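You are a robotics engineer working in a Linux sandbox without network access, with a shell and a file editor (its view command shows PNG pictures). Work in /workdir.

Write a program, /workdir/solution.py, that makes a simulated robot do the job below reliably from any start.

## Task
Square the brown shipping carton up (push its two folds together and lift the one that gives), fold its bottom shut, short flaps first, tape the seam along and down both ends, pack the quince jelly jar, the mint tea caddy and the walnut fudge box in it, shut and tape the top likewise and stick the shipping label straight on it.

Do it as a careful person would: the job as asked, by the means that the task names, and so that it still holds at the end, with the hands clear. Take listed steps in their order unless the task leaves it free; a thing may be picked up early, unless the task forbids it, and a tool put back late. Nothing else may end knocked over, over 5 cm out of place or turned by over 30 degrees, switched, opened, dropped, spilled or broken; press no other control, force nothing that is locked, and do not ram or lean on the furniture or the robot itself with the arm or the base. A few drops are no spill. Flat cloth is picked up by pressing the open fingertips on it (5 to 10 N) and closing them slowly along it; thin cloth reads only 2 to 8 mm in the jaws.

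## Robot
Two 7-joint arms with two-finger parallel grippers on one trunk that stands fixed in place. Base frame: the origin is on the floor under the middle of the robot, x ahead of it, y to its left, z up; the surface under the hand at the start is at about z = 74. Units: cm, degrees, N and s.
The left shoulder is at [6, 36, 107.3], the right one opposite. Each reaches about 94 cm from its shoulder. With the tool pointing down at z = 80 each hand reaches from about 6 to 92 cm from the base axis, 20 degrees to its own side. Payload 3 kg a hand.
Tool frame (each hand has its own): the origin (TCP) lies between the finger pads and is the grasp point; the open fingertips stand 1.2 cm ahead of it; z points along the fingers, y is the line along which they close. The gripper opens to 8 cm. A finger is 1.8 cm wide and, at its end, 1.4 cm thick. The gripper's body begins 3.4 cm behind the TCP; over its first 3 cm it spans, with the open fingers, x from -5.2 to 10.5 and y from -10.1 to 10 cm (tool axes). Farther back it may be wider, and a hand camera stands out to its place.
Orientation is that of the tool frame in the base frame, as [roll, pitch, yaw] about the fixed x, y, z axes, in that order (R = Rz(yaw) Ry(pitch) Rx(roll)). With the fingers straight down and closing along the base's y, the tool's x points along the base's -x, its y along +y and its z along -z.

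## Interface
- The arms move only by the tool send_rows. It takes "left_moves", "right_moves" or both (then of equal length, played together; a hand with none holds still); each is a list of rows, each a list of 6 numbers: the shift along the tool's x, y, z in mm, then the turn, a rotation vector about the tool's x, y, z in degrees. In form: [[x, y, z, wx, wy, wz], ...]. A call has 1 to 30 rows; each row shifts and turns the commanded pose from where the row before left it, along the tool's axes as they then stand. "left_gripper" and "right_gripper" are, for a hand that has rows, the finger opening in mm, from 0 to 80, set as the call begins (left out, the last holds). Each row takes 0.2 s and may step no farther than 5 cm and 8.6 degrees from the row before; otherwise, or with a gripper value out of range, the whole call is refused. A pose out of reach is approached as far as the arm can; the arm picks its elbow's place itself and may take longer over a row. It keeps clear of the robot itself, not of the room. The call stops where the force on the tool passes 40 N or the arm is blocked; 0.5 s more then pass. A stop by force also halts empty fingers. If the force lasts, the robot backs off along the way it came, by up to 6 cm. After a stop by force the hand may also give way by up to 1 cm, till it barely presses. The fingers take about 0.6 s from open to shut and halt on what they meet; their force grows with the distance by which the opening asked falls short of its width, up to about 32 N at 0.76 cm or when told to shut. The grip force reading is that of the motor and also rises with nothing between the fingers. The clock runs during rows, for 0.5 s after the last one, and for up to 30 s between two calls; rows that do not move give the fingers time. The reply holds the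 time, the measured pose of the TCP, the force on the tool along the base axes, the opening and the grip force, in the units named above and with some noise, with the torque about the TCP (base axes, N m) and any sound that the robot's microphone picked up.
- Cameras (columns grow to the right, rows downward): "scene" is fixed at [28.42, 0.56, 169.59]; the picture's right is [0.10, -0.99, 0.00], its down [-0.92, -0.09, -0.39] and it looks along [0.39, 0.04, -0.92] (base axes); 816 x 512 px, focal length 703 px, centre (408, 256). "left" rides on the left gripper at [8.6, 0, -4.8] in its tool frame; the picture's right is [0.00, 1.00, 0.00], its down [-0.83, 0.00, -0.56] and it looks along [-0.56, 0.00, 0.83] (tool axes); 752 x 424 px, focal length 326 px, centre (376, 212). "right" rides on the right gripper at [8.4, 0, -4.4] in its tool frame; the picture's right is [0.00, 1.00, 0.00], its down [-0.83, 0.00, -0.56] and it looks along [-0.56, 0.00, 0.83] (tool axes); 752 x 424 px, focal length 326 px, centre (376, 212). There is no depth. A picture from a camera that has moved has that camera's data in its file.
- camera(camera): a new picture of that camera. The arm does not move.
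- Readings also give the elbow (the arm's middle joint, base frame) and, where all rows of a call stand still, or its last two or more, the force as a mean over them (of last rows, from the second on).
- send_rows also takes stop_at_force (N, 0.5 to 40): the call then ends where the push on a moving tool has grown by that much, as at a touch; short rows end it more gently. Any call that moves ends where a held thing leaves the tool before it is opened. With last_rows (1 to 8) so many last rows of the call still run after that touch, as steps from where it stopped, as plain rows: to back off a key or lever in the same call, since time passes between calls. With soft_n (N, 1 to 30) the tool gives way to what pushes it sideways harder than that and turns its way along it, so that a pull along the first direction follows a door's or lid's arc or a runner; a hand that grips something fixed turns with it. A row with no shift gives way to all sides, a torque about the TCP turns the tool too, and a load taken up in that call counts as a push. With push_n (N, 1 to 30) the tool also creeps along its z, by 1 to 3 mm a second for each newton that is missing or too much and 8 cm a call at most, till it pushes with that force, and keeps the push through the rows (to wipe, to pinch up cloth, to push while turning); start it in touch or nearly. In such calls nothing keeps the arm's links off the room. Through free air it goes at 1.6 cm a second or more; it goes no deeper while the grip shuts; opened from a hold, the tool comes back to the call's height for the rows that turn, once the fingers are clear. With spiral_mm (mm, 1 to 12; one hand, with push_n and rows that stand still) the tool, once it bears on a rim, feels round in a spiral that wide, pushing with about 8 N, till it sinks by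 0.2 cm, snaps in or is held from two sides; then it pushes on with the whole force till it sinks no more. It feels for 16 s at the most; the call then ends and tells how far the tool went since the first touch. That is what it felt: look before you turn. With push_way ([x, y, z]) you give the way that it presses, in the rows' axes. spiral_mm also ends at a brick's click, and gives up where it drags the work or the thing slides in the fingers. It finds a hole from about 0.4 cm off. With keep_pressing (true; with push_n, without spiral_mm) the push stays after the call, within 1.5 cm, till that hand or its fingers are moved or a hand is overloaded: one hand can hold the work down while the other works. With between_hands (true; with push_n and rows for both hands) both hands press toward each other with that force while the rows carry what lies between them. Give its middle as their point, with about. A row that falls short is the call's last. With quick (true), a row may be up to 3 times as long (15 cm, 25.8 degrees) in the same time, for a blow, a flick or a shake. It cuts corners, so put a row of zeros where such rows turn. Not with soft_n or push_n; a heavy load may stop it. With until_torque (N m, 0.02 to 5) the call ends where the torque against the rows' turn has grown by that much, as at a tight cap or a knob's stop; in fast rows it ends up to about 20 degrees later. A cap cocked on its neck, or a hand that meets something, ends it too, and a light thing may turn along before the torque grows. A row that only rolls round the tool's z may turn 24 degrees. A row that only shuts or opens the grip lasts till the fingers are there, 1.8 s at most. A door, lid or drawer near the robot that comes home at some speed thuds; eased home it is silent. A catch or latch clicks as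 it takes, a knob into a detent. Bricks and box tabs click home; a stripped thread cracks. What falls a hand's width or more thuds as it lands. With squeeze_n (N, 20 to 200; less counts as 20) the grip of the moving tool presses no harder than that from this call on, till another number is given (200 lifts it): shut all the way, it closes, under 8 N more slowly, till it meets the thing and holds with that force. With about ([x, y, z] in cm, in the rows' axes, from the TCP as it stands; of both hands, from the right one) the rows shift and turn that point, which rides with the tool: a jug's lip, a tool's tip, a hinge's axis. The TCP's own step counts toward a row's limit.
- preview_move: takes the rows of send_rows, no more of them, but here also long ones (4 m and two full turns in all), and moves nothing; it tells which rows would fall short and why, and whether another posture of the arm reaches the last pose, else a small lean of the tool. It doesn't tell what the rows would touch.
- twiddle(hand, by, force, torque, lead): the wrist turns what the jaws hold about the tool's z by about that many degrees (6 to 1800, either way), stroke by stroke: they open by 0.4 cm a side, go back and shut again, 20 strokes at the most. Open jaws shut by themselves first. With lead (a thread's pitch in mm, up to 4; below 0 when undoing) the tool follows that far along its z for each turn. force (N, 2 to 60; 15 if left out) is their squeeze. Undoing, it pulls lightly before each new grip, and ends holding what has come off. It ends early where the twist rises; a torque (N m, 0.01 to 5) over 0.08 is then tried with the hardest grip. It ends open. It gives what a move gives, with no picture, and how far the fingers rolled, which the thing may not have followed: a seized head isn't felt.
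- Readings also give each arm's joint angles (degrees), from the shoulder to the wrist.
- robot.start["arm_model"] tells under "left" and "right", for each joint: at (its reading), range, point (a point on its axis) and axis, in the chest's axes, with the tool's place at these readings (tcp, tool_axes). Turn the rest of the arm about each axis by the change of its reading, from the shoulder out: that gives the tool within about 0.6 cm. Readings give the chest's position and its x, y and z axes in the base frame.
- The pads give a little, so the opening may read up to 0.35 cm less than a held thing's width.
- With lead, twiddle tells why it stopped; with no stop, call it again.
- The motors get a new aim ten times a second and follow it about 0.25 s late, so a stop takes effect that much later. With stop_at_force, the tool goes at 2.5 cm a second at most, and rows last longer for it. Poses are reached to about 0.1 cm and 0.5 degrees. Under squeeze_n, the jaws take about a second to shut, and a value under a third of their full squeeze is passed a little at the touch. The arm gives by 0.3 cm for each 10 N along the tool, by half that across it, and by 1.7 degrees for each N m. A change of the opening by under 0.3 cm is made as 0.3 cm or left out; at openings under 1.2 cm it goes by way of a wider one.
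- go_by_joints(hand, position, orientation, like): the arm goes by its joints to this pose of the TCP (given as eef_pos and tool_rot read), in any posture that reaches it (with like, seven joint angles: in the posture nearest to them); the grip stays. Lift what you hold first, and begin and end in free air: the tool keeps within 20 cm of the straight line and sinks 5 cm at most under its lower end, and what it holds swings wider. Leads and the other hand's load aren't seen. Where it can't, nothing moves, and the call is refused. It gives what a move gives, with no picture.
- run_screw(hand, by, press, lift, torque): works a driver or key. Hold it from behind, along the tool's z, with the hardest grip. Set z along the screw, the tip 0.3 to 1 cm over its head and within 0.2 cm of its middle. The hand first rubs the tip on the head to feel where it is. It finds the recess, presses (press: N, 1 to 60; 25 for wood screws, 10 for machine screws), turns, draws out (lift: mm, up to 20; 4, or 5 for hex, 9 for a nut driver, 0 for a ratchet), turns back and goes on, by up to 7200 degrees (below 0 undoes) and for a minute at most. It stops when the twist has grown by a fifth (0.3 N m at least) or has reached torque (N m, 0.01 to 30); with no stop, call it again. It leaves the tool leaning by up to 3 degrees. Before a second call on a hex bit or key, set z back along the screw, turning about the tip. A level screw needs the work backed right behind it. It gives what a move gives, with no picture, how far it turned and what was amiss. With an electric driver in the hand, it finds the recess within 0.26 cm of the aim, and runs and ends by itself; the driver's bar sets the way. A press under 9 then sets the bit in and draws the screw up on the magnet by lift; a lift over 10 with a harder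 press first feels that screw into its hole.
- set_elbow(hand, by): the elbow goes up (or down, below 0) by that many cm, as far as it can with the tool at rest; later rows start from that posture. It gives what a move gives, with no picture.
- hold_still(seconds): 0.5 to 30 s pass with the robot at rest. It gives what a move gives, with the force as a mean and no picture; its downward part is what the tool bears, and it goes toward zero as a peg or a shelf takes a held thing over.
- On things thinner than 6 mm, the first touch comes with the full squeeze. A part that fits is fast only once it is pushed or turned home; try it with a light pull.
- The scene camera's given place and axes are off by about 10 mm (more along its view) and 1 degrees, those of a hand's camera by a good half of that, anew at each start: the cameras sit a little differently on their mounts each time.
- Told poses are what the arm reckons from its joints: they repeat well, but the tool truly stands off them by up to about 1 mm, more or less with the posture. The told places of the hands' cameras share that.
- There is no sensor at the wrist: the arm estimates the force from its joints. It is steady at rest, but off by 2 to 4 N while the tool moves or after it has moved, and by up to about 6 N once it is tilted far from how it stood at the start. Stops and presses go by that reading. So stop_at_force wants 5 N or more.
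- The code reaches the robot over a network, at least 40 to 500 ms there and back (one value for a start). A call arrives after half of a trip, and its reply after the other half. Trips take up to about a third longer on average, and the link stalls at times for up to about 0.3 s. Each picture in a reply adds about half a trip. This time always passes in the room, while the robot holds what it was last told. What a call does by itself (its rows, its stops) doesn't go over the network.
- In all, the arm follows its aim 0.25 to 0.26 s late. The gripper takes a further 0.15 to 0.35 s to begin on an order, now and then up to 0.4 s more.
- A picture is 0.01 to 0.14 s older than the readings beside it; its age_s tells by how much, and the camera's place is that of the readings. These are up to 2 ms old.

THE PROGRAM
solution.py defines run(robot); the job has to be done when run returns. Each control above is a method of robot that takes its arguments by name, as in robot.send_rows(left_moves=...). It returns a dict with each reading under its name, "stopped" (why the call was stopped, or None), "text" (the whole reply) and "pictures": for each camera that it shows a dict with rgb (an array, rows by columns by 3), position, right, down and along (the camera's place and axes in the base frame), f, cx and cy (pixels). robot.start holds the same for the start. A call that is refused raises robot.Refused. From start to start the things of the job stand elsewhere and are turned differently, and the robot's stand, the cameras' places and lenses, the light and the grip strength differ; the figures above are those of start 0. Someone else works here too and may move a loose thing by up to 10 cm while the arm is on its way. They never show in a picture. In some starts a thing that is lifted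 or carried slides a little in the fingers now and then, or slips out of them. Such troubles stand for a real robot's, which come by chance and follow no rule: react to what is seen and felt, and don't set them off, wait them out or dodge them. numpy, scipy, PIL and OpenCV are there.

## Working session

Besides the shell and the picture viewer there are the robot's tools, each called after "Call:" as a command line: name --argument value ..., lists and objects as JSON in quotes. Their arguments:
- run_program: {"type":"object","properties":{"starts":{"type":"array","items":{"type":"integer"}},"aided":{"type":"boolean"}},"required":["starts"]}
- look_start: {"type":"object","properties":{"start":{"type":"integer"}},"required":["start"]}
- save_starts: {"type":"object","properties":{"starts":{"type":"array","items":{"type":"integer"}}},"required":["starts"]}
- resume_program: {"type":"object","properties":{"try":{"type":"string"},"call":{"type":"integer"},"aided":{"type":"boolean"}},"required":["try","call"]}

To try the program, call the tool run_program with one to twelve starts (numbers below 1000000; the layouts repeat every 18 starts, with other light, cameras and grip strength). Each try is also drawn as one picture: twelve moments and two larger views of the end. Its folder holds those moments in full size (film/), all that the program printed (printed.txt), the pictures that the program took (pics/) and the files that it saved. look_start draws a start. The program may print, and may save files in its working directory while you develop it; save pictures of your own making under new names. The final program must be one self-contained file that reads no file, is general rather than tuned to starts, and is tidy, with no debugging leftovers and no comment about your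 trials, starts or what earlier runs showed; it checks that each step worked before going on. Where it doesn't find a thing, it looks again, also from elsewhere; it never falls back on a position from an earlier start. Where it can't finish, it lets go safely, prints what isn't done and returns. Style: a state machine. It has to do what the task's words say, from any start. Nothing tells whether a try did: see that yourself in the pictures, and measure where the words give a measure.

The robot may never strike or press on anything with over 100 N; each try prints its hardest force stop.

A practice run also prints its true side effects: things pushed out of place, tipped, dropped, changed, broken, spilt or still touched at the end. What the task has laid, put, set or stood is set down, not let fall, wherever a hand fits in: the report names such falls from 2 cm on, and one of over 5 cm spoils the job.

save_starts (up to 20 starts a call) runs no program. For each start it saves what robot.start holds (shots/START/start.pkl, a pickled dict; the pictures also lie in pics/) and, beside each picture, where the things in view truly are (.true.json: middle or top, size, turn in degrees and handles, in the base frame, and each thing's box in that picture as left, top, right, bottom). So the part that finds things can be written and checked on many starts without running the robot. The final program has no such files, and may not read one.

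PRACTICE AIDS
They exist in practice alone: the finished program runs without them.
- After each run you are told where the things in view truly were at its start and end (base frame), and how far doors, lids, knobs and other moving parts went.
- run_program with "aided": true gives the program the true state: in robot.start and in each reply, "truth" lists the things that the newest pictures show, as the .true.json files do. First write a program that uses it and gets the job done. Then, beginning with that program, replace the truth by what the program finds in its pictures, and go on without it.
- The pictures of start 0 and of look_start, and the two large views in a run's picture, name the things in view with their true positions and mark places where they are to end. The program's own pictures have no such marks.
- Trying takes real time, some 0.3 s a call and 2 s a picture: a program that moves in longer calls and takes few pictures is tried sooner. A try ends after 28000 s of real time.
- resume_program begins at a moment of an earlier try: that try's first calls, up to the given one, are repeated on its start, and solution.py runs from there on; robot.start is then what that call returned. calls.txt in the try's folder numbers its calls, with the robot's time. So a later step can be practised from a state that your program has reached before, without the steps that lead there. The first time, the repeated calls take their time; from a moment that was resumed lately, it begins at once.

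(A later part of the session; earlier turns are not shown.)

```bash
cd /workdir && ls && wc -l src/* && cat build.py && cat tmp/ed.py
```

```text
build.py
dev
pics
runs
shots
solution.py
src
start0
tmp
trace.txt
  112 src/a_geometry.py
  132 src/b_views.py
  214 src/c_models.py
  179 src/d_finding.py
  129 src/e_arms.py
  150 src/f_poses.py
  621 src/g_job.py
 1537 total
"""python3 build.py final|aided|shadow [extra files] [--resume RUN CALL] [--until STATE[:END]]"""
import sys, glob, re, pickle
mode = sys.argv[1]; args = sys.argv[2:]
s = ''.join(open(f).read() for f in sorted(glob.glob('/workdir/src/*.py')))
if mode != 'final':
    names = sorted(set(re.findall(r"(?:return|else|state = |: )\s*'([a-z_]+)'", s)) & set(re.findall(r'    def (\w+)\(self\):', s)) | {'survey', 'recover'})
    s += '\nSTATES_DEV = %r\n' % names + open('/workdir/dev/truth.py').read() + open('/workdir/dev/trace.py').read() + open(f'/workdir/dev/{mode}.py').read()
    for a in args:
        if a.endswith('.py'): s += open(a).read()
    if '--until' in args:
        st, _, end = args[args.index('--until') + 1].partition(':')
        s += f"\n_u = Job.{st}\nJob.{st} = lambda self: None if {end!r} in ('', self.end) else _u(self)\n"
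    if '--resume' in args:
        run, call = args[args.index('--resume') + 1:][:2]
        name, state = pickle.load(open(f'/workdir/runs/{run}/log.pkl', 'rb'))['saves'][int(call)]
        s += f"""
_state = pickle.loads({pickle.dumps(state, 2)!r})
def _resume(self):
    self.arms.wait(.5); self.arms.settle(); vars(self).update(_state); NCALL[0] += {call}
    c = self.carton; self.carton = Carton([0, 0], 0, True); vars(self.carton).update(c)
    return {name!r}
Job.survey = _resume
_Arms = Arms.__init__
def _ai(self, robot):
    self.robot, self.sounds = robot, []; self.reading = robot.hold_still(seconds=.5); self.settle()
Arms.__init__ = _ai
"""
open('/workdir/solution.py', 'w').write(s)
print(mode, len(s.split('\n')), 'lines')
def edit(p, *pairs):
    p = '/workdir/' + p; s = open(p).read()
    for a, b in pairs:
        assert s.count(a) == 1, (s.count(a), a)
        s = s.replace(a, b)
    open(p, 'w').write(s)
def between(p, a, b, new):
    p = '/workdir/' + p; s = open(p).read(); i = s.index(a); j = s.index(b, i)
    open(p, 'w').write(s[:i] + new + s[j:])
```

```bash
cd /workdir && cat src/g_job.py | head -520
```

```text
# ---------------------------------------------------------------- the job

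STEPS = ['squaring the carton', 'shutting the bottom', 'taping the bottom', 'packing the gifts', 'shutting the top',
         'taping the top', 'sticking the label on']
VISITS = 7


class Job:
    """The state machine. A state looks, acts on what is still to do, and names the state to follow."""

    def __init__(self, robot):
        self.arms = Arms(robot)
        self.mounts = both(lambda side: np.eye(4))
        self.things, self.views = {}, []
        self.carton = self.edge = self.site = self.heading = None
        self.held = self.gun_place = self.gift_place = None
        self.packed, self.done = [], set()
        self.visit, self.sag, self.ends_taped = 0, 0., False

    @property
    def end(self):
        return 'top' if 'taping the bottom' in self.done else 'bottom'

    # ------------------------------------------------------------ looking

    def look(self, **poses):
        twisted = [hand for hand in poses if self.arms.twisted(hand)]
        if twisted:
            self.arms.park(*twisted)
        with contextlib.suppress(OutOfReach):
            self.arms.move(**poses, spin=7, rest=1, grip=80)
        self.arms.aim.update({hand: self.arms.at(hand) for hand in poses})
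        return [self.snap(hand) for hand in poses]

    def snap(self, hand):
        return View(hand, self.arms.picture(hand), self.mounts[hand])

    def see_carton(self, *hands):
        """Brings the carton's model up to date, from other places too if one look does not do."""
        centre, self.views = self.carton.T[:3, 3], []
        for offset in LOOKS:
            eyes = both(lambda side: np.maximum(centre + offset * [1, side, 1], [0, -99, 113]))
            self.views += self.look(**{hand: sight(eyes[hand], centre) for hand in hands or HANDS})
            found = find_carton(self.views, self.carton)
            if found:
                break
        else:
            found = find_lost_carton(self.views, self.carton)
        if not found:
            raise Setback('the carton is not where it can be seen')
        self.carton = found
        return found

    def see_thing(self, name, hand, hover):
        """Finds a thing from the pose that hover gives for it, and follows it if it has been moved."""
        for attempt in range(4):
            guess = self.things[name]
            views = self.look(**{hand: hover(guess)})
            found = find_thing(name, views, guess)
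            for offset in LOOKS:
                if found is None:
                    views += self.look(**{hand: sight(guess[:3, 3] + offset * [1, .4 * HANDS[hand], 1.2], guess[:3, 3])})
                    found = find_thing(name, views, guess, 6 + 6 * len(views), 90)
            if found is None:
                break
            on_board = clearance([lifted(found, TABLE)[:3, 3]], {board: self.things[board] for board in BOARDS}) < 0
            found = self.things[name] = lifted(found, TABLE if on_board or name == 'label' else TABLE - BOARD)
            if len(views) == 1 and np.max(np.divide(apart(found, guess), (1, 8))) < 1:
                return found
        raise Setback(f'the {name} is not where it can be seen')

    def survey(self):
        self.arms.park(*HANDS)
        views = []
        for eye, target, (heading,) in (np.split(view, (3, 6)) for view in SURVEY):
            eye = eye + self.visit * np.array([1.5, -1, -1])
            views += self.look(**both(lambda side: sight(eye * [1, side, 1], target * [1, side, 1], heading * side)))
        self.mounts, matches = calibrate(views)
        if matches < 150:
            raise Setback('the pictures show too little to calibrate the cameras')
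        for view in views:
            view.T = view.told @ self.mounts[view.hand]
        self.edge, self.carton, self.things = find_all(views)
        missing = [name for name, found in {'table': self.edge, 'carton': self.carton, **self.things}.items() if found is None]
        if missing:
            raise Setback('not seen: ' + ', '.join(missing))
        self.site = np.array([max(59.5, self.edge + 12.5), self.carton.place[1]])
        self.heading = np.interp(self.site[0], (62, 68), (0, -20))
        return 'lay_out'

    # ------------------------------------------------------------ squaring and turning the carton

    def lay_out(self):
        """Slides the flat carton to where the hands have room at its folds."""
        carton = self.see_carton()
        if carton.skew > 45:
            return 'stand_up'
        F = level([*carton.place, TABLE], carton.yaw)
        slide, room = best_slide(F, self.things, self.edge)
        if room - fold_room(F, self.things).min() < max(.15, room / 6) * (1 + self.visit / 2):
            return 'square'
        arms, hand = self.arms, 'left' if carton.place[1] > 0 else 'right'
        press = F @ pose([0, -1, 3.6], DOWN)
        arms.park(other_hand(hand))
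        arms.move(**{hand: shifted(press, 12 * Z)})
        arms.move(**{hand: press}, step=2)
        if not arms.nudge(hand, -2.4 * Z, step=.4, stop_at_force=6):
            raise Setback('the fingers did not meet the flat carton')
        arms.nudge(hand, -.6 * Z)
        arms.nudge(hand, slide + .4 * unit(slide), step=.7)
        arms.nudge(hand, 16 * Z, step=3)
        self.carton.place += slide[:2]
        return 'lay_out'

    def square(self):
        """Pushes the folds together, lifts the one that gives and bends the walls past square, so that they stay."""
        arms, F = self.arms, level([*self.carton.place, TABLE], self.carton.yaw)
        gaps = dict(zip(HANDS.values(), np.clip(fold_room(F, self.things) / 2, .3, .7)))
        arms.move(**both(lambda side: beside_fold(F, side, gaps[side], 17)), grip=FOLD_OPENING)
        arms.move(**both(lambda side: beside_fold(F, side, gaps[side], 4)), step=1.5)
        if arms.move(**both(lambda side: beside_fold(F, side, gaps[side])), step=.4, stop_at_force=12):
            raise Setback('a finger came down on something')
        if not arms.move(**both(lambda side: beside_fold(F, side, -2.1)), step=.2, stop_at_force=6):
            raise Setback('the fingers did not meet the folds')
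        high, low = (local(F, arms.aim[hand][:3, 3])[1] for hand in HANDS)
        for angles, step in (((2, 3, 5, 7, 10), .25), ((16, 24, 35, 45, 52), .6), ((57, 62, 67, 72, 76, 80, 83, 87), .5)):
            arms.move(left=[rising_fold_pose(F, high, a) for a in angles],
                      right=[resting_fold_pose(F, low, a) for a in angles], step=step, spin=3)
        inward = X * max(0, max(59.5, self.edge + 6) - F[0, 3])
        arms.move(**{hand: shifted(arms.aim[hand], inward) for hand in HANDS}, step=.7)
        F = shifted(F, inward)
        arms.nudge('right', F[:3, :3] @ [0, -3, 2], step=1)
        arms.nudge('right', F[:3, :3] @ [0, -2, 26], step=3)
        arms.park('right')
        arms.move(left=[rising_fold_pose(F, high, a) for a in sweep(87, 135)], step=.7)
        arms.wait(11)
        arms.move(left=[shifted(rising_fold_pose(F, high, a), [0, .2, .3]) for a in sweep(125, 87)], step=.8)
        arms.nudge('left', F[:3, :3] @ [0, 2, 1], step=.5)
        arms.nudge('left', F[:3, :3] @ [0, 3, 9], step=2)
        self.carton = self.carton.changed(place=apply(F, [0, low + 11.5 + drift(87), 0])[:2], skew=90.)
        return 'check_square'

    def check_square(self):
        skew = self.see_carton().skew
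        if skew < 45:
            return 'lay_out'
        if abs(skew - 90) > 14:
            raise Setback('the walls do not stay square')
        return 'stand_up'

    def stand_up(self):
        """Pinches a long flap of the lying carton and swings the end that faces the robot to the top."""
        carton = self.carton if self.visit == 0 and self.end == 'bottom' else self.see_carton()
        if not carton.lying:
            return 'fold_short_flaps' if self.end == 'bottom' else 'tip_over' if carton.taped[0] else 'spread_flaps'
        arms, goal = self.arms, carton.changed(place=self.site.copy(), yaw=90 + self.heading, lying=False)
        grip = pose([8.4, WIDTH + .15, 11.5], turn(Y, 45) @ DOWN)
        back = carton.T @ grip @ pose(-9 * Z)
        arms.park('right')
        arms.move(left=[lifted(back, 110), back], spin=6, grip=55)
        arms.move(left=carton.T @ grip, step=1)
        self.pinch('left')
        way = [carton.grounded(blend(carton.T, goal.T, max(0, k - 2) / 22), min(2.5, .5 + k / 2)) for k in range(25)]
        self.carton = goal
        arms.move(left=[T @ grip for T in way])
        arms.move(left=goal.T @ grip, step=.3)
        arms.grip('left', 30)
        arms.move(left=goal.T @ grip @ pose(-7 * Z), step=1.5)
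        arms.move(left=lifted(arms.aim['left'], 112))
        self.done.add('squaring the carton')
        return 'fold_short_flaps' if self.end == 'bottom' else 'spread_flaps'

    def pinch(self, hand):
        if not .1 < self.arms.grip(hand, 0, squeeze_n=200) < 1:
            raise Setback('the fingers missed the flap')

    def stands_at(self, yaw, leeway=1):
        off, turned = np.linalg.norm(self.carton.place - self.site), abs(wrap(self.carton.yaw - self.heading - yaw, 180))
        return not self.carton.lying and off < 2.5 * leeway and turned < 8 * leeway

    def swing(self, yaw):
        """Pinches a long flap and slides the standing carton to the work site, turned to this yaw."""
        goal = self.carton.changed(place=self.site.copy(), yaw=self.heading + yaw)
        yaws = [90 + wrap(carton.yaw - 90) for carton in (self.carton, goal)]
        hand = 'left' if np.mean(yaws) - self.heading < 100 else 'right'
        grip = pose([0, WIDTH + .15, LONG_HINGE + 6], turn(Z, 180 * (min(yaws) > 81)) @ DOWN)
        self.arms.park(other_hand(hand))
        self.arms.move(**{hand: shifted(self.carton.T @ grip, 7 * Z)}, grip=55)
        self.arms.move(**{hand: self.carton.T @ grip}, step=1.5)
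        self.pinch(hand)
        way = [blend(self.carton.T, goal.T, k / 12) @ grip for k in range(1, 13)]
        self.carton = goal
        self.arms.move(**{hand: way}, step=.8, spin=4)
        self.arms.grip(hand, 30)
        self.arms.nudge(hand, 9 * Z, step=2)

    def clamp(self, way):
        """Takes the carton between both hands and leads it through these poses."""
        arms = self.arms
        arms.move(**both(lambda side: shifted(clamp_pose(way[0], side, 11), 9 * Z)), spin=6, grip=50)
        arms.move(**both(lambda side: clamp_pose(way[0], side, 9.5)), step=1.5)
        arms.move(**both(lambda side: clamp_pose(way[0], side, 7.6)), step=.2)
        arms.move(**both(lambda side: [clamp_pose(T, side, 7.6) for T in way[1:-1]]))
        arms.move(**both(lambda side: clamp_pose(way[-1], side, 7.6)), step=.2)
        arms.move(**both(lambda side: clamp_pose(way[-1], side, 11)), step=.5)
        arms.move(**both(lambda side: shifted(clamp_pose(way[-1], side, 14), 12 * Z)))
        arms.park(*HANDS)

    def slide_back(self):
        """Brings the shut carton back to the work site."""
        goal = self.carton.changed(place=self.site.copy(), yaw=self.heading)
        self.clamp([blend(self.carton.T, goal.T, k / 20) for k in range(21)])
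        self.carton = goal
        return 'fold_long_flaps'

    def tip_over(self):
        """Lays the carton on an end, its open side toward the robot."""
        carton = self.carton.facing(0)
        self.carton = carton.flipped().changed(place=np.array([max(62, self.edge + 8), self.site[1]]), yaw=0, lying=True)
        C, E = carton.T, self.carton.T @ pose([0, 0, 0], turn(Y, 180))
        self.clamp([C] + [carton.grounded(blend(C, E, k / 18), min(1.2, .5 + .3 * k)) for k in range(19)] + [E])
        return 'stand_up'

    # ------------------------------------------------------------ flaps

    def bend(self, place, first, last, lift=9):
        """Comes down beside flaps at the first angles, holds them at the last so that the creases set, and leaves."""
        def path(shares):
            return {hand: [place(side, first[hand] + share * (last[hand] - first[hand])) for share in shares]
                    for hand, side in HANDS.items() if hand in first}

        self.arms.move(**{hand: shifted(T, lift * Z) for hand, (T,) in path([0]).items()}, grip=80)
        self.arms.move(**path([0]), step=2)
        self.arms.move(**path(np.linspace(0, 1, 13)[1:]), step=.45, spin=3)
        self.arms.wait(11)
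        self.arms.move(**path(np.linspace(1, .5, 6)[1:]), step=.55, spin=3)
        self.arms.move(**{hand: lifted(self.arms.aim[hand], self.carton.T[2, 3] + 19) for hand in first}, step=2)

    def fold_short_flaps(self):
        self.see_carton()
        if self.carton.lying:
            return 'stand_up'
        if self.end == 'bottom':
            self.carton = self.carton.facing(self.heading + 60)
        flaps, tall = self.carton.flaps[0], 'caddy' in self.packed
        todo = [hand for hand, angle, least in zip(HANDS, flaps[::2], (45 if tall else 84, 84)) if angle < least]
        if not todo:
            return 'fold_long_flaps'
        if not self.stands_at(90):
            self.swing(90)
            return 'fold_short_flaps'
        C, last = self.carton.T, dict(left=103 if tall else 158, right=160 if tall else 158)
        first = {hand: min(0, angle) - 20 for hand, angle in zip(HANDS, flaps[::2]) if hand in todo}
        self.bend(lambda side, angle: short_flap_pose(C, side, angle), first, last)
        flaps[::2] = [.57 * last[hand] for hand in HANDS]
        return 'fold_short_flaps'

    def fold_long_flaps(self):
        if self.visit:
            self.see_carton()
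        yaw = 180 if 'caddy' in self.packed else 0
        if min(self.carton.flaps[0, 1::2]) > 34:
            self.done.add('shutting the ' + self.end)
            self.carton = self.carton.facing(self.heading)
            return 'take_gun' if self.stands_at(0, 1.5) else 'slide_back'
        if not self.stands_at(yaw) and max(abs(self.carton.flaps[0, 1::2])) < 15:
            self.swing(yaw)
            return 'fold_long_flaps'
        carton = self.carton.facing(self.heading)
        if carton.flaps[0, 2] < 80:
            self.trap_near_flap(carton.T)
        else:
            self.bend(lambda side, angle: long_flap_pose(carton.T, side, angle), both(lambda side: -20), both(lambda side: 99), 8)
        self.carton.flaps[0, 1::2] = 57
        return 'fold_long_flaps'

    def trap_near_flap(self, C):
        """Folds the long flaps while the near short flap, which would spring up in their way, is held down."""
        arms = self.arms

        def fold(side, angle):
            return long_flap_pose(C, side, angle, x=4 * (side < 0))

        start = dict(left=short_flap_pose(C, -1, 45, y=2.5), right=fold(-1, -20))
        arms.move(**{hand: shifted(T, 9 * Z) for hand, T in start.items()}, grip=80)
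        arms.move(**start, step=1.5)
        arms.move(left=[short_flap_pose(C, -1, a, y=2.5) for a in sweep(55, 97)], step=.4)
        arms.move(right=[fold(-1, a) for a in sweep(-10, 55)], step=.4)
        arms.nudge('left', 13 * Z, step=1.5)
        arms.move(left=shifted(fold(1, -20), 8 * Z))
        arms.move(left=fold(1, -20), step=1.5)
        arms.move(left=[fold(1, a) for a in sweep(-10, 55)], step=.4)
        arms.move(**both(lambda side: [fold(side, a) for a in sweep(65, 99)]), step=.4)
        arms.wait(11)
        arms.move(**both(lambda side: [fold(side, a) for a in sweep(85, 35)]), step=.55)
        arms.move(**both(lambda side: shifted(fold(side, 35), 9 * Z)), step=2)

    def spread_flaps(self):
        """Bends the long flaps outward, to let the hand into the carton."""
        if self.see_carton().lying:
            return 'stand_up'
        self.carton = self.carton.facing(self.heading + 45)
        flaps = self.carton.flaps[0]
        if max(flaps[1::2]) < -55:
            return 'pick_gift'
        if not self.stands_at(0) and max(abs(flaps[1::2])) < 15:
            self.swing(0)
            return 'spread_flaps'
        C = self.carton.T
        self.bend(lambda side, angle: spreading_pose(C, side, angle), both(lambda side: 20), both(lambda side: -125), 7)
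        flaps[1::2] = -75
        return 'spread_flaps'

    def raise_flaps(self):
        """Brings the long flaps upright again."""
        if self.visit:
            self.see_carton()
        arms, C, flaps = self.arms, self.carton.T, self.carton.flaps[0]
        angles = {side: flaps[2 - side] for side in HANDS.values()}
        if min(angles.values()) > -12:
            return 'fold_short_flaps'
        arms.move(**both(lambda side: shifted(raising_pose(C, side, angles[side], 1.8), 7 * Z)), grip=80)
        arms.move(**both(lambda side: raising_pose(C, side, angles[side], 1.8)), step=1.5)
        arms.move(**both(lambda side: [raising_pose(C, side, a) for a in np.linspace(angles[side], -3, 8)]), step=.5, spin=3)
        arms.move(**both(lambda side: long_flap_pose(C, side, 15 + 5 * self.visit, lean=20)), step=.5, spin=3)
        arms.wait(10)
        arms.move(**both(lambda side: long_flap_pose(C, side, -20)), step=.5)
        arms.move(**both(lambda side: shifted(long_flap_pose(C, side, -20), 9 * Z)))
        flaps[1::2] = -2
        return 'raise_flaps'

    # ------------------------------------------------------------ tape

    def take_gun(self):
        arms, self.ends_taped = self.arms, False
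        arms.park('left')
        grip = self.see_thing('gun', 'right', lambda T: shifted(T @ GUN_GRIP, 16 * Z)) @ GUN_GRIP
        arms.move(right=shifted(grip, 7 * Z), step=2, grip=50)
        if arms.move(right=grip, step=.5, stop_at_force=12):
            raise Setback('the fingers came down on the gun')
        if not 1.8 < arms.grip('right', 0, squeeze_n=200) < 2.7:
            raise Setback('the fingers missed the handle')
        if self.gun_place is None or apart(grip, self.gun_place)[0] > 2.5:
            self.gun_place = grip @ pose(X)
        self.held = 'gun'
        arms.move(right=[shifted(grip, z * Z) for z in (1, 3.5, 7.5, 14)])
        return 'align_gun'

    def align_gun(self):
        """Measures how the gun sits in the fingers. If its nose has sagged, the other hand pushes it back."""
        arms, depth = self.arms, GUN_GRIP[2, 3] - BOARD
        arms.move(right=GUN_CARRY, spin=7, rest=2)
        for pushes in range(4):
            sag = find_sag(self.snap('right'), arms.at('right'))
            if pushes == 3 or sag is not None and sag < 2.5:
                break
            if pushes and sag is not None:
                depth -= PROD * sin(min(sag, 6))
            arms.move(left=prod_pose(12), spin=7, grip=10)
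            arms.move(left=prod_pose(depth), step=.3, rest=2, stop_at_force=18)
            arms.move(left=prod_pose(12), step=2)
        if pushes:
            arms.park('left')
        if sag is None or abs(sag) > 5:
            raise Setback('the gun does not sit straight in the fingers')
        self.sag = sag
        return 'tape'

    def tape(self):
        """Runs one strip up the far end, along the seam and down the near end. Tape that takes hold is heard to rip."""
        arms = self.arms
        self.see_carton('left')
        if not self.stands_at(0, 2):
            return 'return_gun'
        C = self.carton.T
        gun = functools.partial(gun_pose, C, self.sag)
        arms.move(left=seam_hold_pose(C, -8, 16, 35), grip=80)
        arms.move(left=seam_hold_pose(C, -8, 7, 35), step=.6)
        arms.move(left=seam_hold_pose(C, -8, 6.2, 35), step=.3, rest=2, grip=40)
        arms.move(left=seam_hold_pose(C, -8, 4.5, 35), step=.3)
        idle = self.tape_far_end(gun)
        arms.sounds.clear()
        arms.move(left=seam_hold_pose(C, -8, 4.7, 35), step=.3)
        arms.stroke('right', -10.4 * C[:3, 0], -Z, 12.5, idle)
        arms.nudge('left', 4 * Z - 2 * C[:3, 0], step=.6)
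        arms.park('left')
        arms.stroke('right', -10.7 * C[:3, 0], -Z, 12.5, idle)
        self.carton.flaps[0], self.carton.taped[0] = 90, True
        self.ends_taped = self.tape_near_end(gun)
        return 'return_gun'

    def tape_far_end(self, gun):
        """Rolls the tape up the far end and onto the top. Returns the hand's force reading out of touch.

        A weak grip gives before the roller presses hard enough. Where the tape does not take, it is dabbed on.
        """
        arms = self.arms
        arms.sounds.clear()
        for x in (11.7, 11.2, 10.7):
            arms.move(right=gun(14.5, 9, -10))
            arms.move(right=gun(14.5, .65, -10), step=1.5)
            for stretches, z in enumerate((.65, 2.6, 4.6), 1):
                arms.move(right=gun(x, z, -10), step=.3, rest=2)
                for step in (1, 2):
                    if arms.rips() < stretches:
                        arms.move(right=gun(13.2, z, -10), step=.5)
                        arms.move(right=gun(x - .5, z, -10), step=step, rest=2)
            arms.move(right=[gun(12.9, 5.2, -10), gun(12.7, 7.6, -10), gun(10.4, 7.6, -6)], step=.35, spin=1, rest=2)
            if arms.rips() >= 3:
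                idle = arms.force('right')
                arms.move(right=gun(10.4, 4.5, -6), step=.2, stop_at_force=6)
                if arms.rips() >= 3:
                    return idle
        raise Setback('the tape did not take hold on the far end')

    def tape_near_end(self, gun):
        """Rolls the tape down the near end and tears it off. Tells whether it took hold there in one piece."""
        arms, C, before = self.arms, self.carton.T, len(self.arms.sounds)
        arms.nudge('right', 1.2 * Z, step=.4)
        arms.move(right=[gun(-11.2, 6.8, 15), gun(-11.7, 7.1, 32), gun(-12, 7.4, 46), gun(-12.4, 7.3, 60)], step=.6, spin=4)
        arms.move(left=seam_hold_pose(C, 4.7, 13, 6), grip=60)
        arms.move(left=seam_hold_pose(C, 4.7, 6, 6), step=1)
        arms.move(left=seam_hold_pose(C, 4.7, 4.6, 6), step=.3)
        arms.move(right=gun(-14, 6, 65), step=.6, spin=4)
        for force in (8, 11, 14):
            arms.move(right=gun(-13.6, 4.4, 75), step=.6, spin=4, rest=3)
            idle = arms.force('right')
            arms.stroke('right', 0 * Z, C[:3, 0], force, idle, lead_in=9)
            arms.stroke('right', -2.9 * Z, C[:3, 0], force, idle, step=.25, lead_in=0)
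            arms.nudge('right', -2 * C[:3, 0], step=.6)
            if len(arms.sounds) > before:
                break
        arms.nudge('left', 9 * Z, step=2)
        arms.park('left')
        arms.move(right=[gun(-15, 8, 60), gun(-12, 14, 20)], spin=5)
        return arms.sounds[:before + 1] == ['rip'] * (before + 1)

    def return_gun(self):
        arms, place = self.arms, self.gun_place
        try:
            arms.move(right=GUN_CARRY)
        except OutOfReach:
            arms.jump('right', GUN_CARRY, GUN_JOINTS)
        arms.move(right=shifted(place, 14 * Z))
        arms.move(right=shifted(place, 4 * Z), step=2)
        arms.move(right=shifted(place, -.6 * Z), step=.3, stop_at_force=9)
        arms.grip('right', 45)
        self.held, self.things['gun'] = None, place @ np.linalg.inv(GUN_GRIP)
        arms.nudge('right', 14 * Z, step=2)
        arms.park('right')
        return 'check_tape'

    def check_tape(self):
        carton = self.see_carton()
        carton.taped[0] = carton.taped[0] and is_taped(self.views, carton)
        if not (carton.taped[0] and self.ends_taped):
            return 'fold_long_flaps'
        bottom = self.end == 'bottom'
        self.done.add('taping the ' + self.end)
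        return 'tip_over' if bottom else 'take_label'

    # ------------------------------------------------------------ gifts

    def pick_gift(self):
        waiting = [name for name in GIFTS if name not in self.packed]
        if not waiting:
            self.done.add('packing the gifts')
            return 'raise_flaps'
        arms, name = self.arms, waiting[0]
        berth = BERTHS[name]
        hold = pose(np.add(berth.grip, BOARD * Z), gift_tool(name))

        def grip_of(T):
            return level(T[:3, 3], wrap(yaw_of(T if name == 'fudge' else self.things['gift board']), 180)) @ hold

        grip = grip_of(self.see_thing(name, 'left', lambda T: shifted(grip_of(T), 10 * Z)))
        arms.move(left=shifted(grip, 4.5 * Z), step=2, grip=10 * berth.width + 16)
        if arms.move(left=grip, step=.5, stop_at_force=10):
            raise Setback(f'the fingers came down on the {name}')
        if abs(arms.grip('left', 0, squeeze_n=20) - berth.width) > .6:
            raise Setback(f'the fingers missed the {name}')
        self.held, self.gift_place = name, grip
        arms.move(left=lifted(grip, TABLE + 19.5 + berth.grip[2]), step=2)
        return 'put_gift'

    def put_gift(self):
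        arms, name = self.arms, self.held
        above, *way = packing_poses(self.see_carton('right').T, name)
        arms.park('right')
        arms.move(left=above, step=2, spin=5)
        arms.move(left=way, step=.5, stop_at_force=12)
        if arms.at('left')[2, 3] > way[-1][2, 3] + 2:
            arms.move(left=lifted(arms.aim['left'], above[2, 3]), step=1.5)
            raise Setback(f'the {name} met something on its way down')
        arms.grip('left', 10 * arms.width('left') + 9)
        self.held = None
        arms.move(left=way[-2::-1] + [above], step=1)
        return 'check_gift'

    def check_gift(self):
        """Looks down into the carton for the gift that is due."""
        name, C = list(GIFTS)[len(self.packed)], self.carton.T
        berth = C @ pose([*np.subtract(BERTHS[name].way[-1], BERTHS[name].grip)[:2], 1.5 * CARD - LID - BOARD])
        views = []
        for above in [packing_poses(C, name)[0]] + [C @ pose([x, y, 22], DOWN) for x, y in ((4, -2), (1, 3))]:
            views += self.look(left=above)
            if find_thing(name, views, berth, 2.5, 20, shaded=True) is not None:
                self.packed.append(name)
                break
        return 'pick_gift'

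    # ------------------------------------------------------------ label

    def take_label(self):
        """Pinches the end of the label that stands out from the feeder and peels it off."""
        arms = self.arms
        arms.park('left')
        end = pose([-LABEL[0], 0, LABEL[2]])
```

```bash
cd /workdir && sed -n 520,640p src/g_job.py; cat src/e_arms.py src/f_poses.py
```

```text
        end = pose([-LABEL[0], 0, LABEL[2]])
        L = self.see_thing('label', 'right', lambda T: T @ end @ pose(14 * Z, DOWN)) @ end
        arms.jump('right', label_pose(L, -3, 14, 52), LABEL_JOINTS)
        arms.move(right=label_pose(L, -2.5, 5, 52), step=1.5, grip=26)
        if arms.move(right=[label_pose(L, x, 0, 52) for x in (-2, 1.5)], step=.5, stop_at_force=12):
            raise Setback('the fingers ran into the label feeder')
        arms.move(right=label_pose(L, 1.6, 1, 52), step=.25, rest=4, grip=0, squeeze_n=200)
        self.held = 'label'
        arms.move(right=[label_pose(L, x, z, 52) for x, z in ((3, 4), (5, 8))], step=.5)
        arms.move(right=label_pose(L, 4, 14, 52), step=1)
        return 'stick_label'

    def stick_label(self):
        """Lets the label's free end touch down on the right long flap and lays the rest down behind it."""
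        arms = self.arms
        F = self.see_carton('left').T @ pose([0, -3.7, LID])
        arms.move(right=label_pose(F, -2.4, 12, 62), step=1.5)
        arms.move(right=[label_pose(F, *at) for at in ((-2.4, 6.5, 62), (-2.6, 5.2, 62), (-3.2, 3.8, 60), (-3.6, 2.6, 54), (-3.8, 2, 48))],
                  step=.4, spin=2)
        arms.grip('right', 12)
        self.held = None
        arms.move(right=[label_pose(F, x, z, 48) for x, z in ((-8, 2), (-10, 5))], step=.3)
        arms.move(right=label_pose(F, -10, 18, 48))
        arms.jump('right', PARK['right'], EASY_JOINTS['right'])
        return 'smooth_label'

    def smooth_label(self):
        arms = self.arms
        carton = self.see_carton()
        label = find_stuck_label(self.views, carton)
        if label is None:
            return 'take_label'
        arms.park('left')
        spots = [label @ pose([x, 0, TIP], DOWN) for x in np.linspace(4.7, -4.7, 7)]
        arms.move(right=shifted(spots[0], 6 * Z), grip=30)
        arms.move(right=shifted(spots[0], Z), step=1)
        if not arms.nudge('right', -2 * Z, step=.2, stop_at_force=6):
            raise Setback('the fingers did not meet the label')
        touch = arms.aim['right'][2, 3]
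        arms.move(right=[lifted(T, touch + z) for T in spots for z in (1.2, -.3, -.3, 1.2)], step=.75)
        arms.nudge('right', 16 * Z, step=3)
        return 'check_label'

    def check_label(self):
        carton = self.see_carton()
        label = find_stuck_label(self.views, carton)
        if label is not None and abs(wrap(yaw_of(label) - carton.yaw, 180)) < 8:
            self.done.add('sticking the label on')
        return None

    # ------------------------------------------------------------ setbacks

    def recover(self, state):
        """Brings the hands up out of the work and names the state to go on with."""
        arms = self.arms
        arms.wait(1)
        carrier = None if self.held is None else 'left' if self.held in GIFTS else 'right'
        if self.held in ('gun', *GIFTS) and arms.width(carrier) < 1.5:
            state, self.held, carrier = 'check_tape' if self.held == 'gun' else 'pick_gift', None, None
        arms.settle()
        for hand in HANDS:
            if hand != carrier:
                arms.grip(hand, max(30, 10 * arms.width(hand) + 6))
            T = arms.aim[hand] @ pose(-1.5 * Z * (hand != carrier))
            with contextlib.suppress(OutOfReach):
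                arms.move(**{hand: [T, lifted(T, max(T[2, 3], 110))]}, step=1.5)
        arms.park(*(hand for hand in HANDS if hand != carrier))
        return {'square': 'check_square', 'align_gun': 'return_gun', 'tape': 'return_gun', 'slide_back': 'fold_long_flaps',
                'tip_over': 'stand_up'}.get(state, state)

    def let_go(self):
        """Puts back what a hand still holds and clears the work."""
        if self.held == 'gun':
            self.return_gun()
        elif self.held in GIFTS:
            self.arms.move(left=lifted(self.gift_place, self.arms.aim['left'][2, 3]), step=2)
            self.arms.move(left=self.gift_place, step=.5, stop_at_force=10)
            self.arms.grip('left', 75)
            self.arms.nudge('left', 15 * Z, step=2)
        self.arms.park(*HANDS)


def run(robot):
    job, state, visits, trouble = Job(robot), 'survey', collections.Counter(), None
    while state:
        stage = state, job.end, len(job.packed)
        job.visit = visits[stage]
        visits[stage] += 1
        if job.visit == VISITS:
            break
        try:
            state = getattr(job, state)()
        except Setback as setback:
            trouble = setback
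            for attempt in range(3):
                with contextlib.suppress(Setback):
                    state = job.recover(state)
                    break
    with contextlib.suppress(Setback):
        job.let_go()
    undone = [step for step in STEPS if step not in job.done]
    print(f'Not done: {", ".join(undone)}. Last trouble: {trouble}.' if undone else 'The carton is packed, taped and labelled.')


# ---------------------------------------------------------------- arms

class Setback(Exception):
    """A step did not go as planned."""


class OutOfReach(Setback):
    """An arm stopped short of a pose."""


CAMERA = pose([8.5, 0, -4.6], axes([-.562, 0, .827], Y))
PARK = both(lambda side: pose([52, 34 * side, 113], DOWN))
EASY_JOINTS = both(lambda side: np.array([-side, -16, 5 * side, 130, side, 62, 3 * side], float))


def sight(eye, target, heading=None):
    """Tool pose that puts the hand's camera at eye, looking at target."""
    along = unit(np.subtract(target, eye))
    ahead = Z if heading is None else [cos(heading), sin(heading), 1]
    return pose(eye, axes(along, np.cross(ahead, along))) @ np.linalg.inv(CAMERA)


def row(A, B):
    spin = Rotation.from_matrix(A[:3, :3].T @ B[:3, :3]).as_rotvec(degrees=True)
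    return [*(10 * local(A, B[:3, 3])).tolist(), *spin.tolist()]


class Arms:
    """The robot's controls, in terms of poses in the base frame."""

    def __init__(self, robot):
        self.robot, self.reading, self.sounds = robot, robot.start, []
        self.settle()

    def at(self, hand):
        R = Rotation.from_euler('xyz', self.reading[hand + '_tool_rot'], degrees=True).as_matrix()
        return pose(self.reading[hand + '_eef_pos'], R)

    def force(self, hand):
        return np.array(self.reading[hand + '_ft_force'])

    def width(self, hand):
        return self.reading[hand + '_grip_width']

    def settle(self):
        """Takes the measured poses as the commanded ones, as the robot does after a stop."""
        self.aim = {hand: self.at(hand) for hand in HANDS}

    def call(self, control, **arguments):
        try:
            self.reading = getattr(self.robot, control)(**arguments)
        except self.robot.Refused as refusal:
            self.settle()
            raise Setback(f'a motion was refused ({refusal})')
        self.sounds += re.findall(r'\w+', ' '.join(re.findall(r'heard:(.*)', self.reading['text'])))
        return self.reading['stopped']

    def wait(self, seconds):
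        self.call('hold_still', seconds=seconds)

    def picture(self, hand):
        return self.robot.camera(camera=hand)['pictures'][hand]

    def move(self, left=None, right=None, step=4., spin=8., rest=0, grip=None, **options):
        """Takes the hands through a pose or a list of poses each. Tells whether a touch ended the motion."""
        ways = {hand: np.reshape(way, (-1, 4, 4)) for hand, way in zip(HANDS, (left, right)) if way is not None}
        track = {hand: [self.aim[hand]] for hand in ways}
        for goals in zip(*ways.values()):
            legs = [(poses[-1], goal) for poses, goal in zip(track.values(), goals)]
            count = max(1, math.ceil(np.max([np.divide(apart(*leg), (step, spin)) for leg in legs]) - 1e-6))
            for poses, leg in zip(track.values(), legs):
                poses += [blend(*leg, k / count) for k in range(1, count + 1)]
        rows = {hand: [row(a, b) for a, b in zip(poses, poses[1:])] + [[0.] * 6] * rest for hand, poses in track.items()}
        if grip is not None:
            options.update({hand + '_gripper': float(min(grip, 80)) for hand in ways})
        for first in range(0, max(map(len, rows.values())), 30):
            stopped = self.call('send_rows', **{hand + '_moves': rows[hand][first:first + 30] for hand in ways}, **options)
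            if stopped:
                self.settle()
                if 'stop_at_force' in options and 'changed by' in stopped:
                    return True
                raise Setback(stopped)
            self.aim.update({hand: poses[min(first + 30, len(poses) - 1)] for hand, poses in track.items()})
            short = any(np.max(np.divide(apart(self.aim[hand], self.at(hand)), (3.5, 12))) > 1 for hand in ways)
            if short or 'push_n' in options or 'out of reach' in self.reading['text']:
                self.aim.update({hand: self.at(hand) for hand in ways})
            if short and 'push_n' not in options:
                raise OutOfReach('a pose was out of reach')
        return False

    def nudge(self, hand, by, **options):
        return self.move(**{hand: shifted(self.aim[hand], by)}, **options)

    def grip(self, hand, opening, **options):
        """Sets the opening in mm and returns the width between the fingers in cm."""
        self.nudge(hand, [0, 0, 0], grip=opening, rest=5, **options)
        return self.width(hand)

    def stroke(self, hand, by, toward, force, idle, step=.4, lead_in=3):
        """Moves a hand along a surface while it presses toward it. idle is its force reading out of touch."""
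        T, push = self.aim[hand], float(np.clip(force - idle @ toward, 1, 30))
        self.move(**{hand: [T] * lead_in + [shifted(T, by)]}, step=step, push_n=push, push_way=(toward @ T[:3, :3]).tolist())

    def rips(self):
        """How often tape was heard to take hold since it last snapped."""
        return list(itertools.takewhile(lambda sound: sound != 'snap', reversed(self.sounds))).count('rip')

    def jump(self, hand, T, like):
        """Goes to a pose by the joints, into the posture nearest to the given one."""
        angles = Rotation.from_matrix(T[:3, :3]).as_euler('xyz', degrees=True)
        stopped = self.call('go_by_joints', hand=hand, position=T[:3, 3].tolist(), orientation=angles.tolist(),
                            like=[float(q) for q in like])
        self.settle()
        if stopped:
            raise Setback(stopped)

    def twisted(self, hand):
        return abs(self.reading[hand + '_joint angles'] - EASY_JOINTS[hand])[[0, 2, 4]].max() > 55

    def park(self, *hands):
        """Brings hands that are clear of the work to their resting poses, in an untwisted posture."""
        with contextlib.suppress(OutOfReach):
            self.move(**{hand: PARK[hand] for hand in hands}, spin=7, grip=80)
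        for hand in hands:
            if abs(self.reading[hand + '_joint angles'] - EASY_JOINTS[hand]).max() > 25:
                self.jump(hand, PARK[hand], EASY_JOINTS[hand])
        self.aim.update({hand: self.at(hand) for hand in hands})


# ---------------------------------------------------------------- where the hands go

TIP = 1.2
SIDEWAYS = axes(-Z, -Y)
FOLD, FOLD_OPENING, FOLD_OFFSET = 19.4, 14, -2.4   # the TCP's y at the touch, the opening, the TCP's x
ROLLER = np.array([-17., -3.3, .2])
PROD = 8.                                          # from the grip to where a sagging gun is pushed back
GUN_GRIP = pose([-3.1, -1.7, 4.2], DOWN)
GUN_CARRY = pose([62, -20, 117], axes(Y, Z))
GUN_JOINTS = [0, 10, -5, 115, 88, 95, 50]
LABEL_JOINTS = [-5, 25, 15, 123, -150, 30, 60]

# Eye, target and heading of the left camera's first views; the right one takes their mirror images.
SURVEY = np.array([[44, 26, 122, 74, 12, 74, -10], [58, 42, 118, 76, 8, 74, -70],
                   [42, 20, 110, 90, 14, 78, 25], [58, 24, 118, 68, 18, 74, -25]], float)
LOOKS = np.array([[-13, 23, 33], [-20, 17, 31], [-4, 24, 30]], float)

# For each gift: the tool's roll and yaw in the carton, the grip in the gift's frame, and the TCP's way down.
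Berth = collections.namedtuple('Berth', 'roll yaw grip width way')
BERTHS = {
    'jar': Berth(12, -90, [0, 0, 6.1], 5.4, [[0, 4.15, 16], [0, 4.15, 6.3]]),
    'caddy': Berth(0, 0, [0, 0, 6.8], 5.2, [[4.4, 1.2, 18.5], [4.4, 1.2, 12], [5.7, 1.5, 11], [5.7, 1.5, 7.4]]),
    'fudge': Berth(5, -90, [0, 1.5, 3.9], 4.6, [[-.6, -1.7, 16], [-.6, -1.7, 5.4]]),
}


def sweep(first, last):
    return np.linspace(first, last, 1 + math.ceil(abs(last - first) / 10))


def rising_fold_pose(F, y, angle):
    """Left fingertips on the fold that rises, from its place y in the flat carton's frame F."""
    press = np.interp(angle, (5, 10, 24, 45, 52, 62, 72, 87), (1.3, .8, -.4, -1.2, -1.2, -1.75, -1.8, -2.9))
    sink = np.interp(angle, (2, 26, 52, 62, 87), (0, .8, .8, .2, -.2))
    return F @ pose([FOLD_OFFSET, y - press - 22.3 * (1 - cos(angle)) + drift(angle), .62 + 22.3 * sin(angle) - sink], SIDEWAYS)


def resting_fold_pose(F, y, angle):
    """Right fingertips behind the fold that stays down, leaning away as the wall rises."""
    lean = np.interp(angle, (52, 62, 72), (0, 14, 22))
    return F @ placed(turn(X, lean) @ SIDEWAYS, [-.9, 0, TIP], [FOLD_OFFSET, y + 2.1 + drift(angle), .2 + lean / 24])


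def drift(angle):
    """How far the carton is slid to the left while it opens, to leave room for bending it past square."""
    return np.interp(angle, (62, 72, 80, 87), (0, 2, 6, 11))


def beside_fold(F, side, gap, z=TIP + .2):
    return F @ pose([FOLD_OFFSET, side * (FOLD + gap), z], SIDEWAYS)


def fold_room(F, things):
    """Clearance of the left and of the right hand at the folds of a flat carton whose frame is F."""
    hand = hand_points(FOLD_OPENING / 10)
    ways = [beside_fold(F, 1, 0)], [beside_fold(F, -1, 0)] + [resting_fold_pose(F, -FOLD, angle) for angle in (62, 66)]
    return np.array([clearance(np.vstack([apply(T, hand) for T in way]), things) for way in ways])


def best_slide(F, things, edge):
    """The shift of the flat carton that leaves the hands most room at its folds, and that room."""
    outline = apply(F, lattice((-12.7, 12.7), (-18.6, 18.6), (.5, .5)))
    options = [(fold_room(F, things).min(), np.zeros(3))]
    for x in np.arange(edge + 3 - F[0, 3], 3, 1.5):
        slide = np.array([x, 0, 0])
        for _ in range(5):
            left, right = np.minimum(fold_room(shifted(F, slide), things), 1.8)
            slide[1] += (left - right) / 2
        if min(clearance(outline + share * slide, things) for share in (.25, .5, .75, 1)) > -.2:
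            options.append((fold_room(shifted(F, slide), things).min(), slide))
    room, slide = max(options, key=lambda option: min(option[0], 1.8) * (1 - .015 * np.linalg.norm(option[1])))
    return slide, min(room, 1.8)


def beside_flap(reach, hinge, angle, radius, off):
    """Distance from the carton's middle and height of a point beside a flap, outside it if off > 0."""
    return reach - radius * sin(angle) + off * cos(angle), hinge + radius * cos(angle) + off * sin(angle)


def short_flap_pose(C, side, angle, y=0):
    """One open finger against the outside of a short flap."""
    radius = np.interp(angle, (0, 25, 45, 65, 85, 110, 135), (6, 5.5, 4.8, 4.2, 3.6, 3.3, 3.2))
    x, z = beside_flap(LENGTH + .15, SHORT_HINGE, angle, radius, .2)
    edge = np.interp(angle, (65, 85), (5.4, 4))
    return C @ placed(turn(Y, 20 * side) @ axes(-Z, Y), [0, -side * edge, TIP], [side * x, y, z])


def at_long_flap(C, side, lean, tool_point, x, y, z):
    return C @ placed(turn(X, -lean * side) @ axes(-Z, side * Y), tool_point, [x, side * y, z])


def long_flap_pose(C, side, angle, x=0, lean=33):
    """Both fingertips against the outside of a long flap."""
    radius = np.interp(angle, (0, 25, 45, 65, 80, 95), (6, 5.7, 5.2, 4.4, 3.8, 3.4))
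    edge = np.interp(angle + lean, (78, 98), (-.9, .9))
    return at_long_flap(C, side, lean, [edge, 0, TIP], x, *beside_flap(WIDTH + .15, LONG_HINGE, angle, radius, .2))


def spreading_pose(C, side, angle):
    """Both fingertips against the inside of a long flap."""
    radius = np.interp(angle, (-125, -95, -75, -25), (4.2, 4.6, 5, 5.4))
    lean = np.interp(angle, (-95, -75, -50, -25), (0, 10, 20, 25))
    edge = np.interp(angle, (-95, -75), (-.9, .9))
    return at_long_flap(C, side, lean, [edge, 0, TIP], 0, *beside_flap(WIDTH + .15, LONG_HINGE, angle, radius, -.2))


def raising_pose(C, side, angle, gap=0):
    """The sides of the fingers against the edge of a long flap that leans outward."""
    y, z = beside_flap(WIDTH + .15, LONG_HINGE, angle, FLAP, 0)
    return at_long_flap(C, side, np.interp(angle, (-70, -58, -45, -30), (30, 20, 5, 0)), [-.9, 0, -.4], 0, y + gap, z)


def clamp_pose(C, side, half):
    """Fingertips flat on a long wall, near the end next to the robot."""
    up = turn(Y, -30) @ Z
    return C @ placed(axes(-side * cos(8) * Y - sin(8) * up, up), [.7, 0, TIP], [-7, side * half, 1.5])


def seam_hold_pose(C, x, z, lean):
    """A fingertip on either side of the seam."""
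    return C @ placed(turn(Y, -lean) @ DOWN, [.9, 0, TIP], [x, 0, z])


def gun_pose(C, sag, x, z, lean):
    """The gun's roller in the plane of the seam, its handle leaning toward the robot."""
    return C @ placed(turn(Y, -lean) @ axes(Y, Z), ROLLER - ROLLER[0] * sin(sag) * Z, [x, 0, z])


def prod_pose(depth):
    """The left fingertips facing the side of the carried gun, this far ahead of the right hand's TCP."""
    return placed(axes(-cos(20) * Y - sin(20) * Z, Z), TIP * Z, apply(GUN_CARRY, [-PROD, 1, depth]))


def gift_tool(name):
    berth = BERTHS[name]
    return turn(X, berth.roll) @ turn(Z, berth.yaw) @ DOWN


def packing_poses(C, name):
    """The hand's way from above the carton down to where it sets this gift."""
    berth = BERTHS[name]
    way = [C @ pose(np.subtract(point, LID * Z), gift_tool(name)) for point in berth.way]
    return [lifted(way[0], TABLE + 19.5 + berth.grip[2])] + way


def label_pose(F, x, z, pitch):
    """The hand pitched forward with one finger over the other, as it holds the label's end."""
    return F @ placed(axes([sin(pitch), 0, -cos(pitch)], -Y), [0, 0, TIP], [x, 0, z])
```

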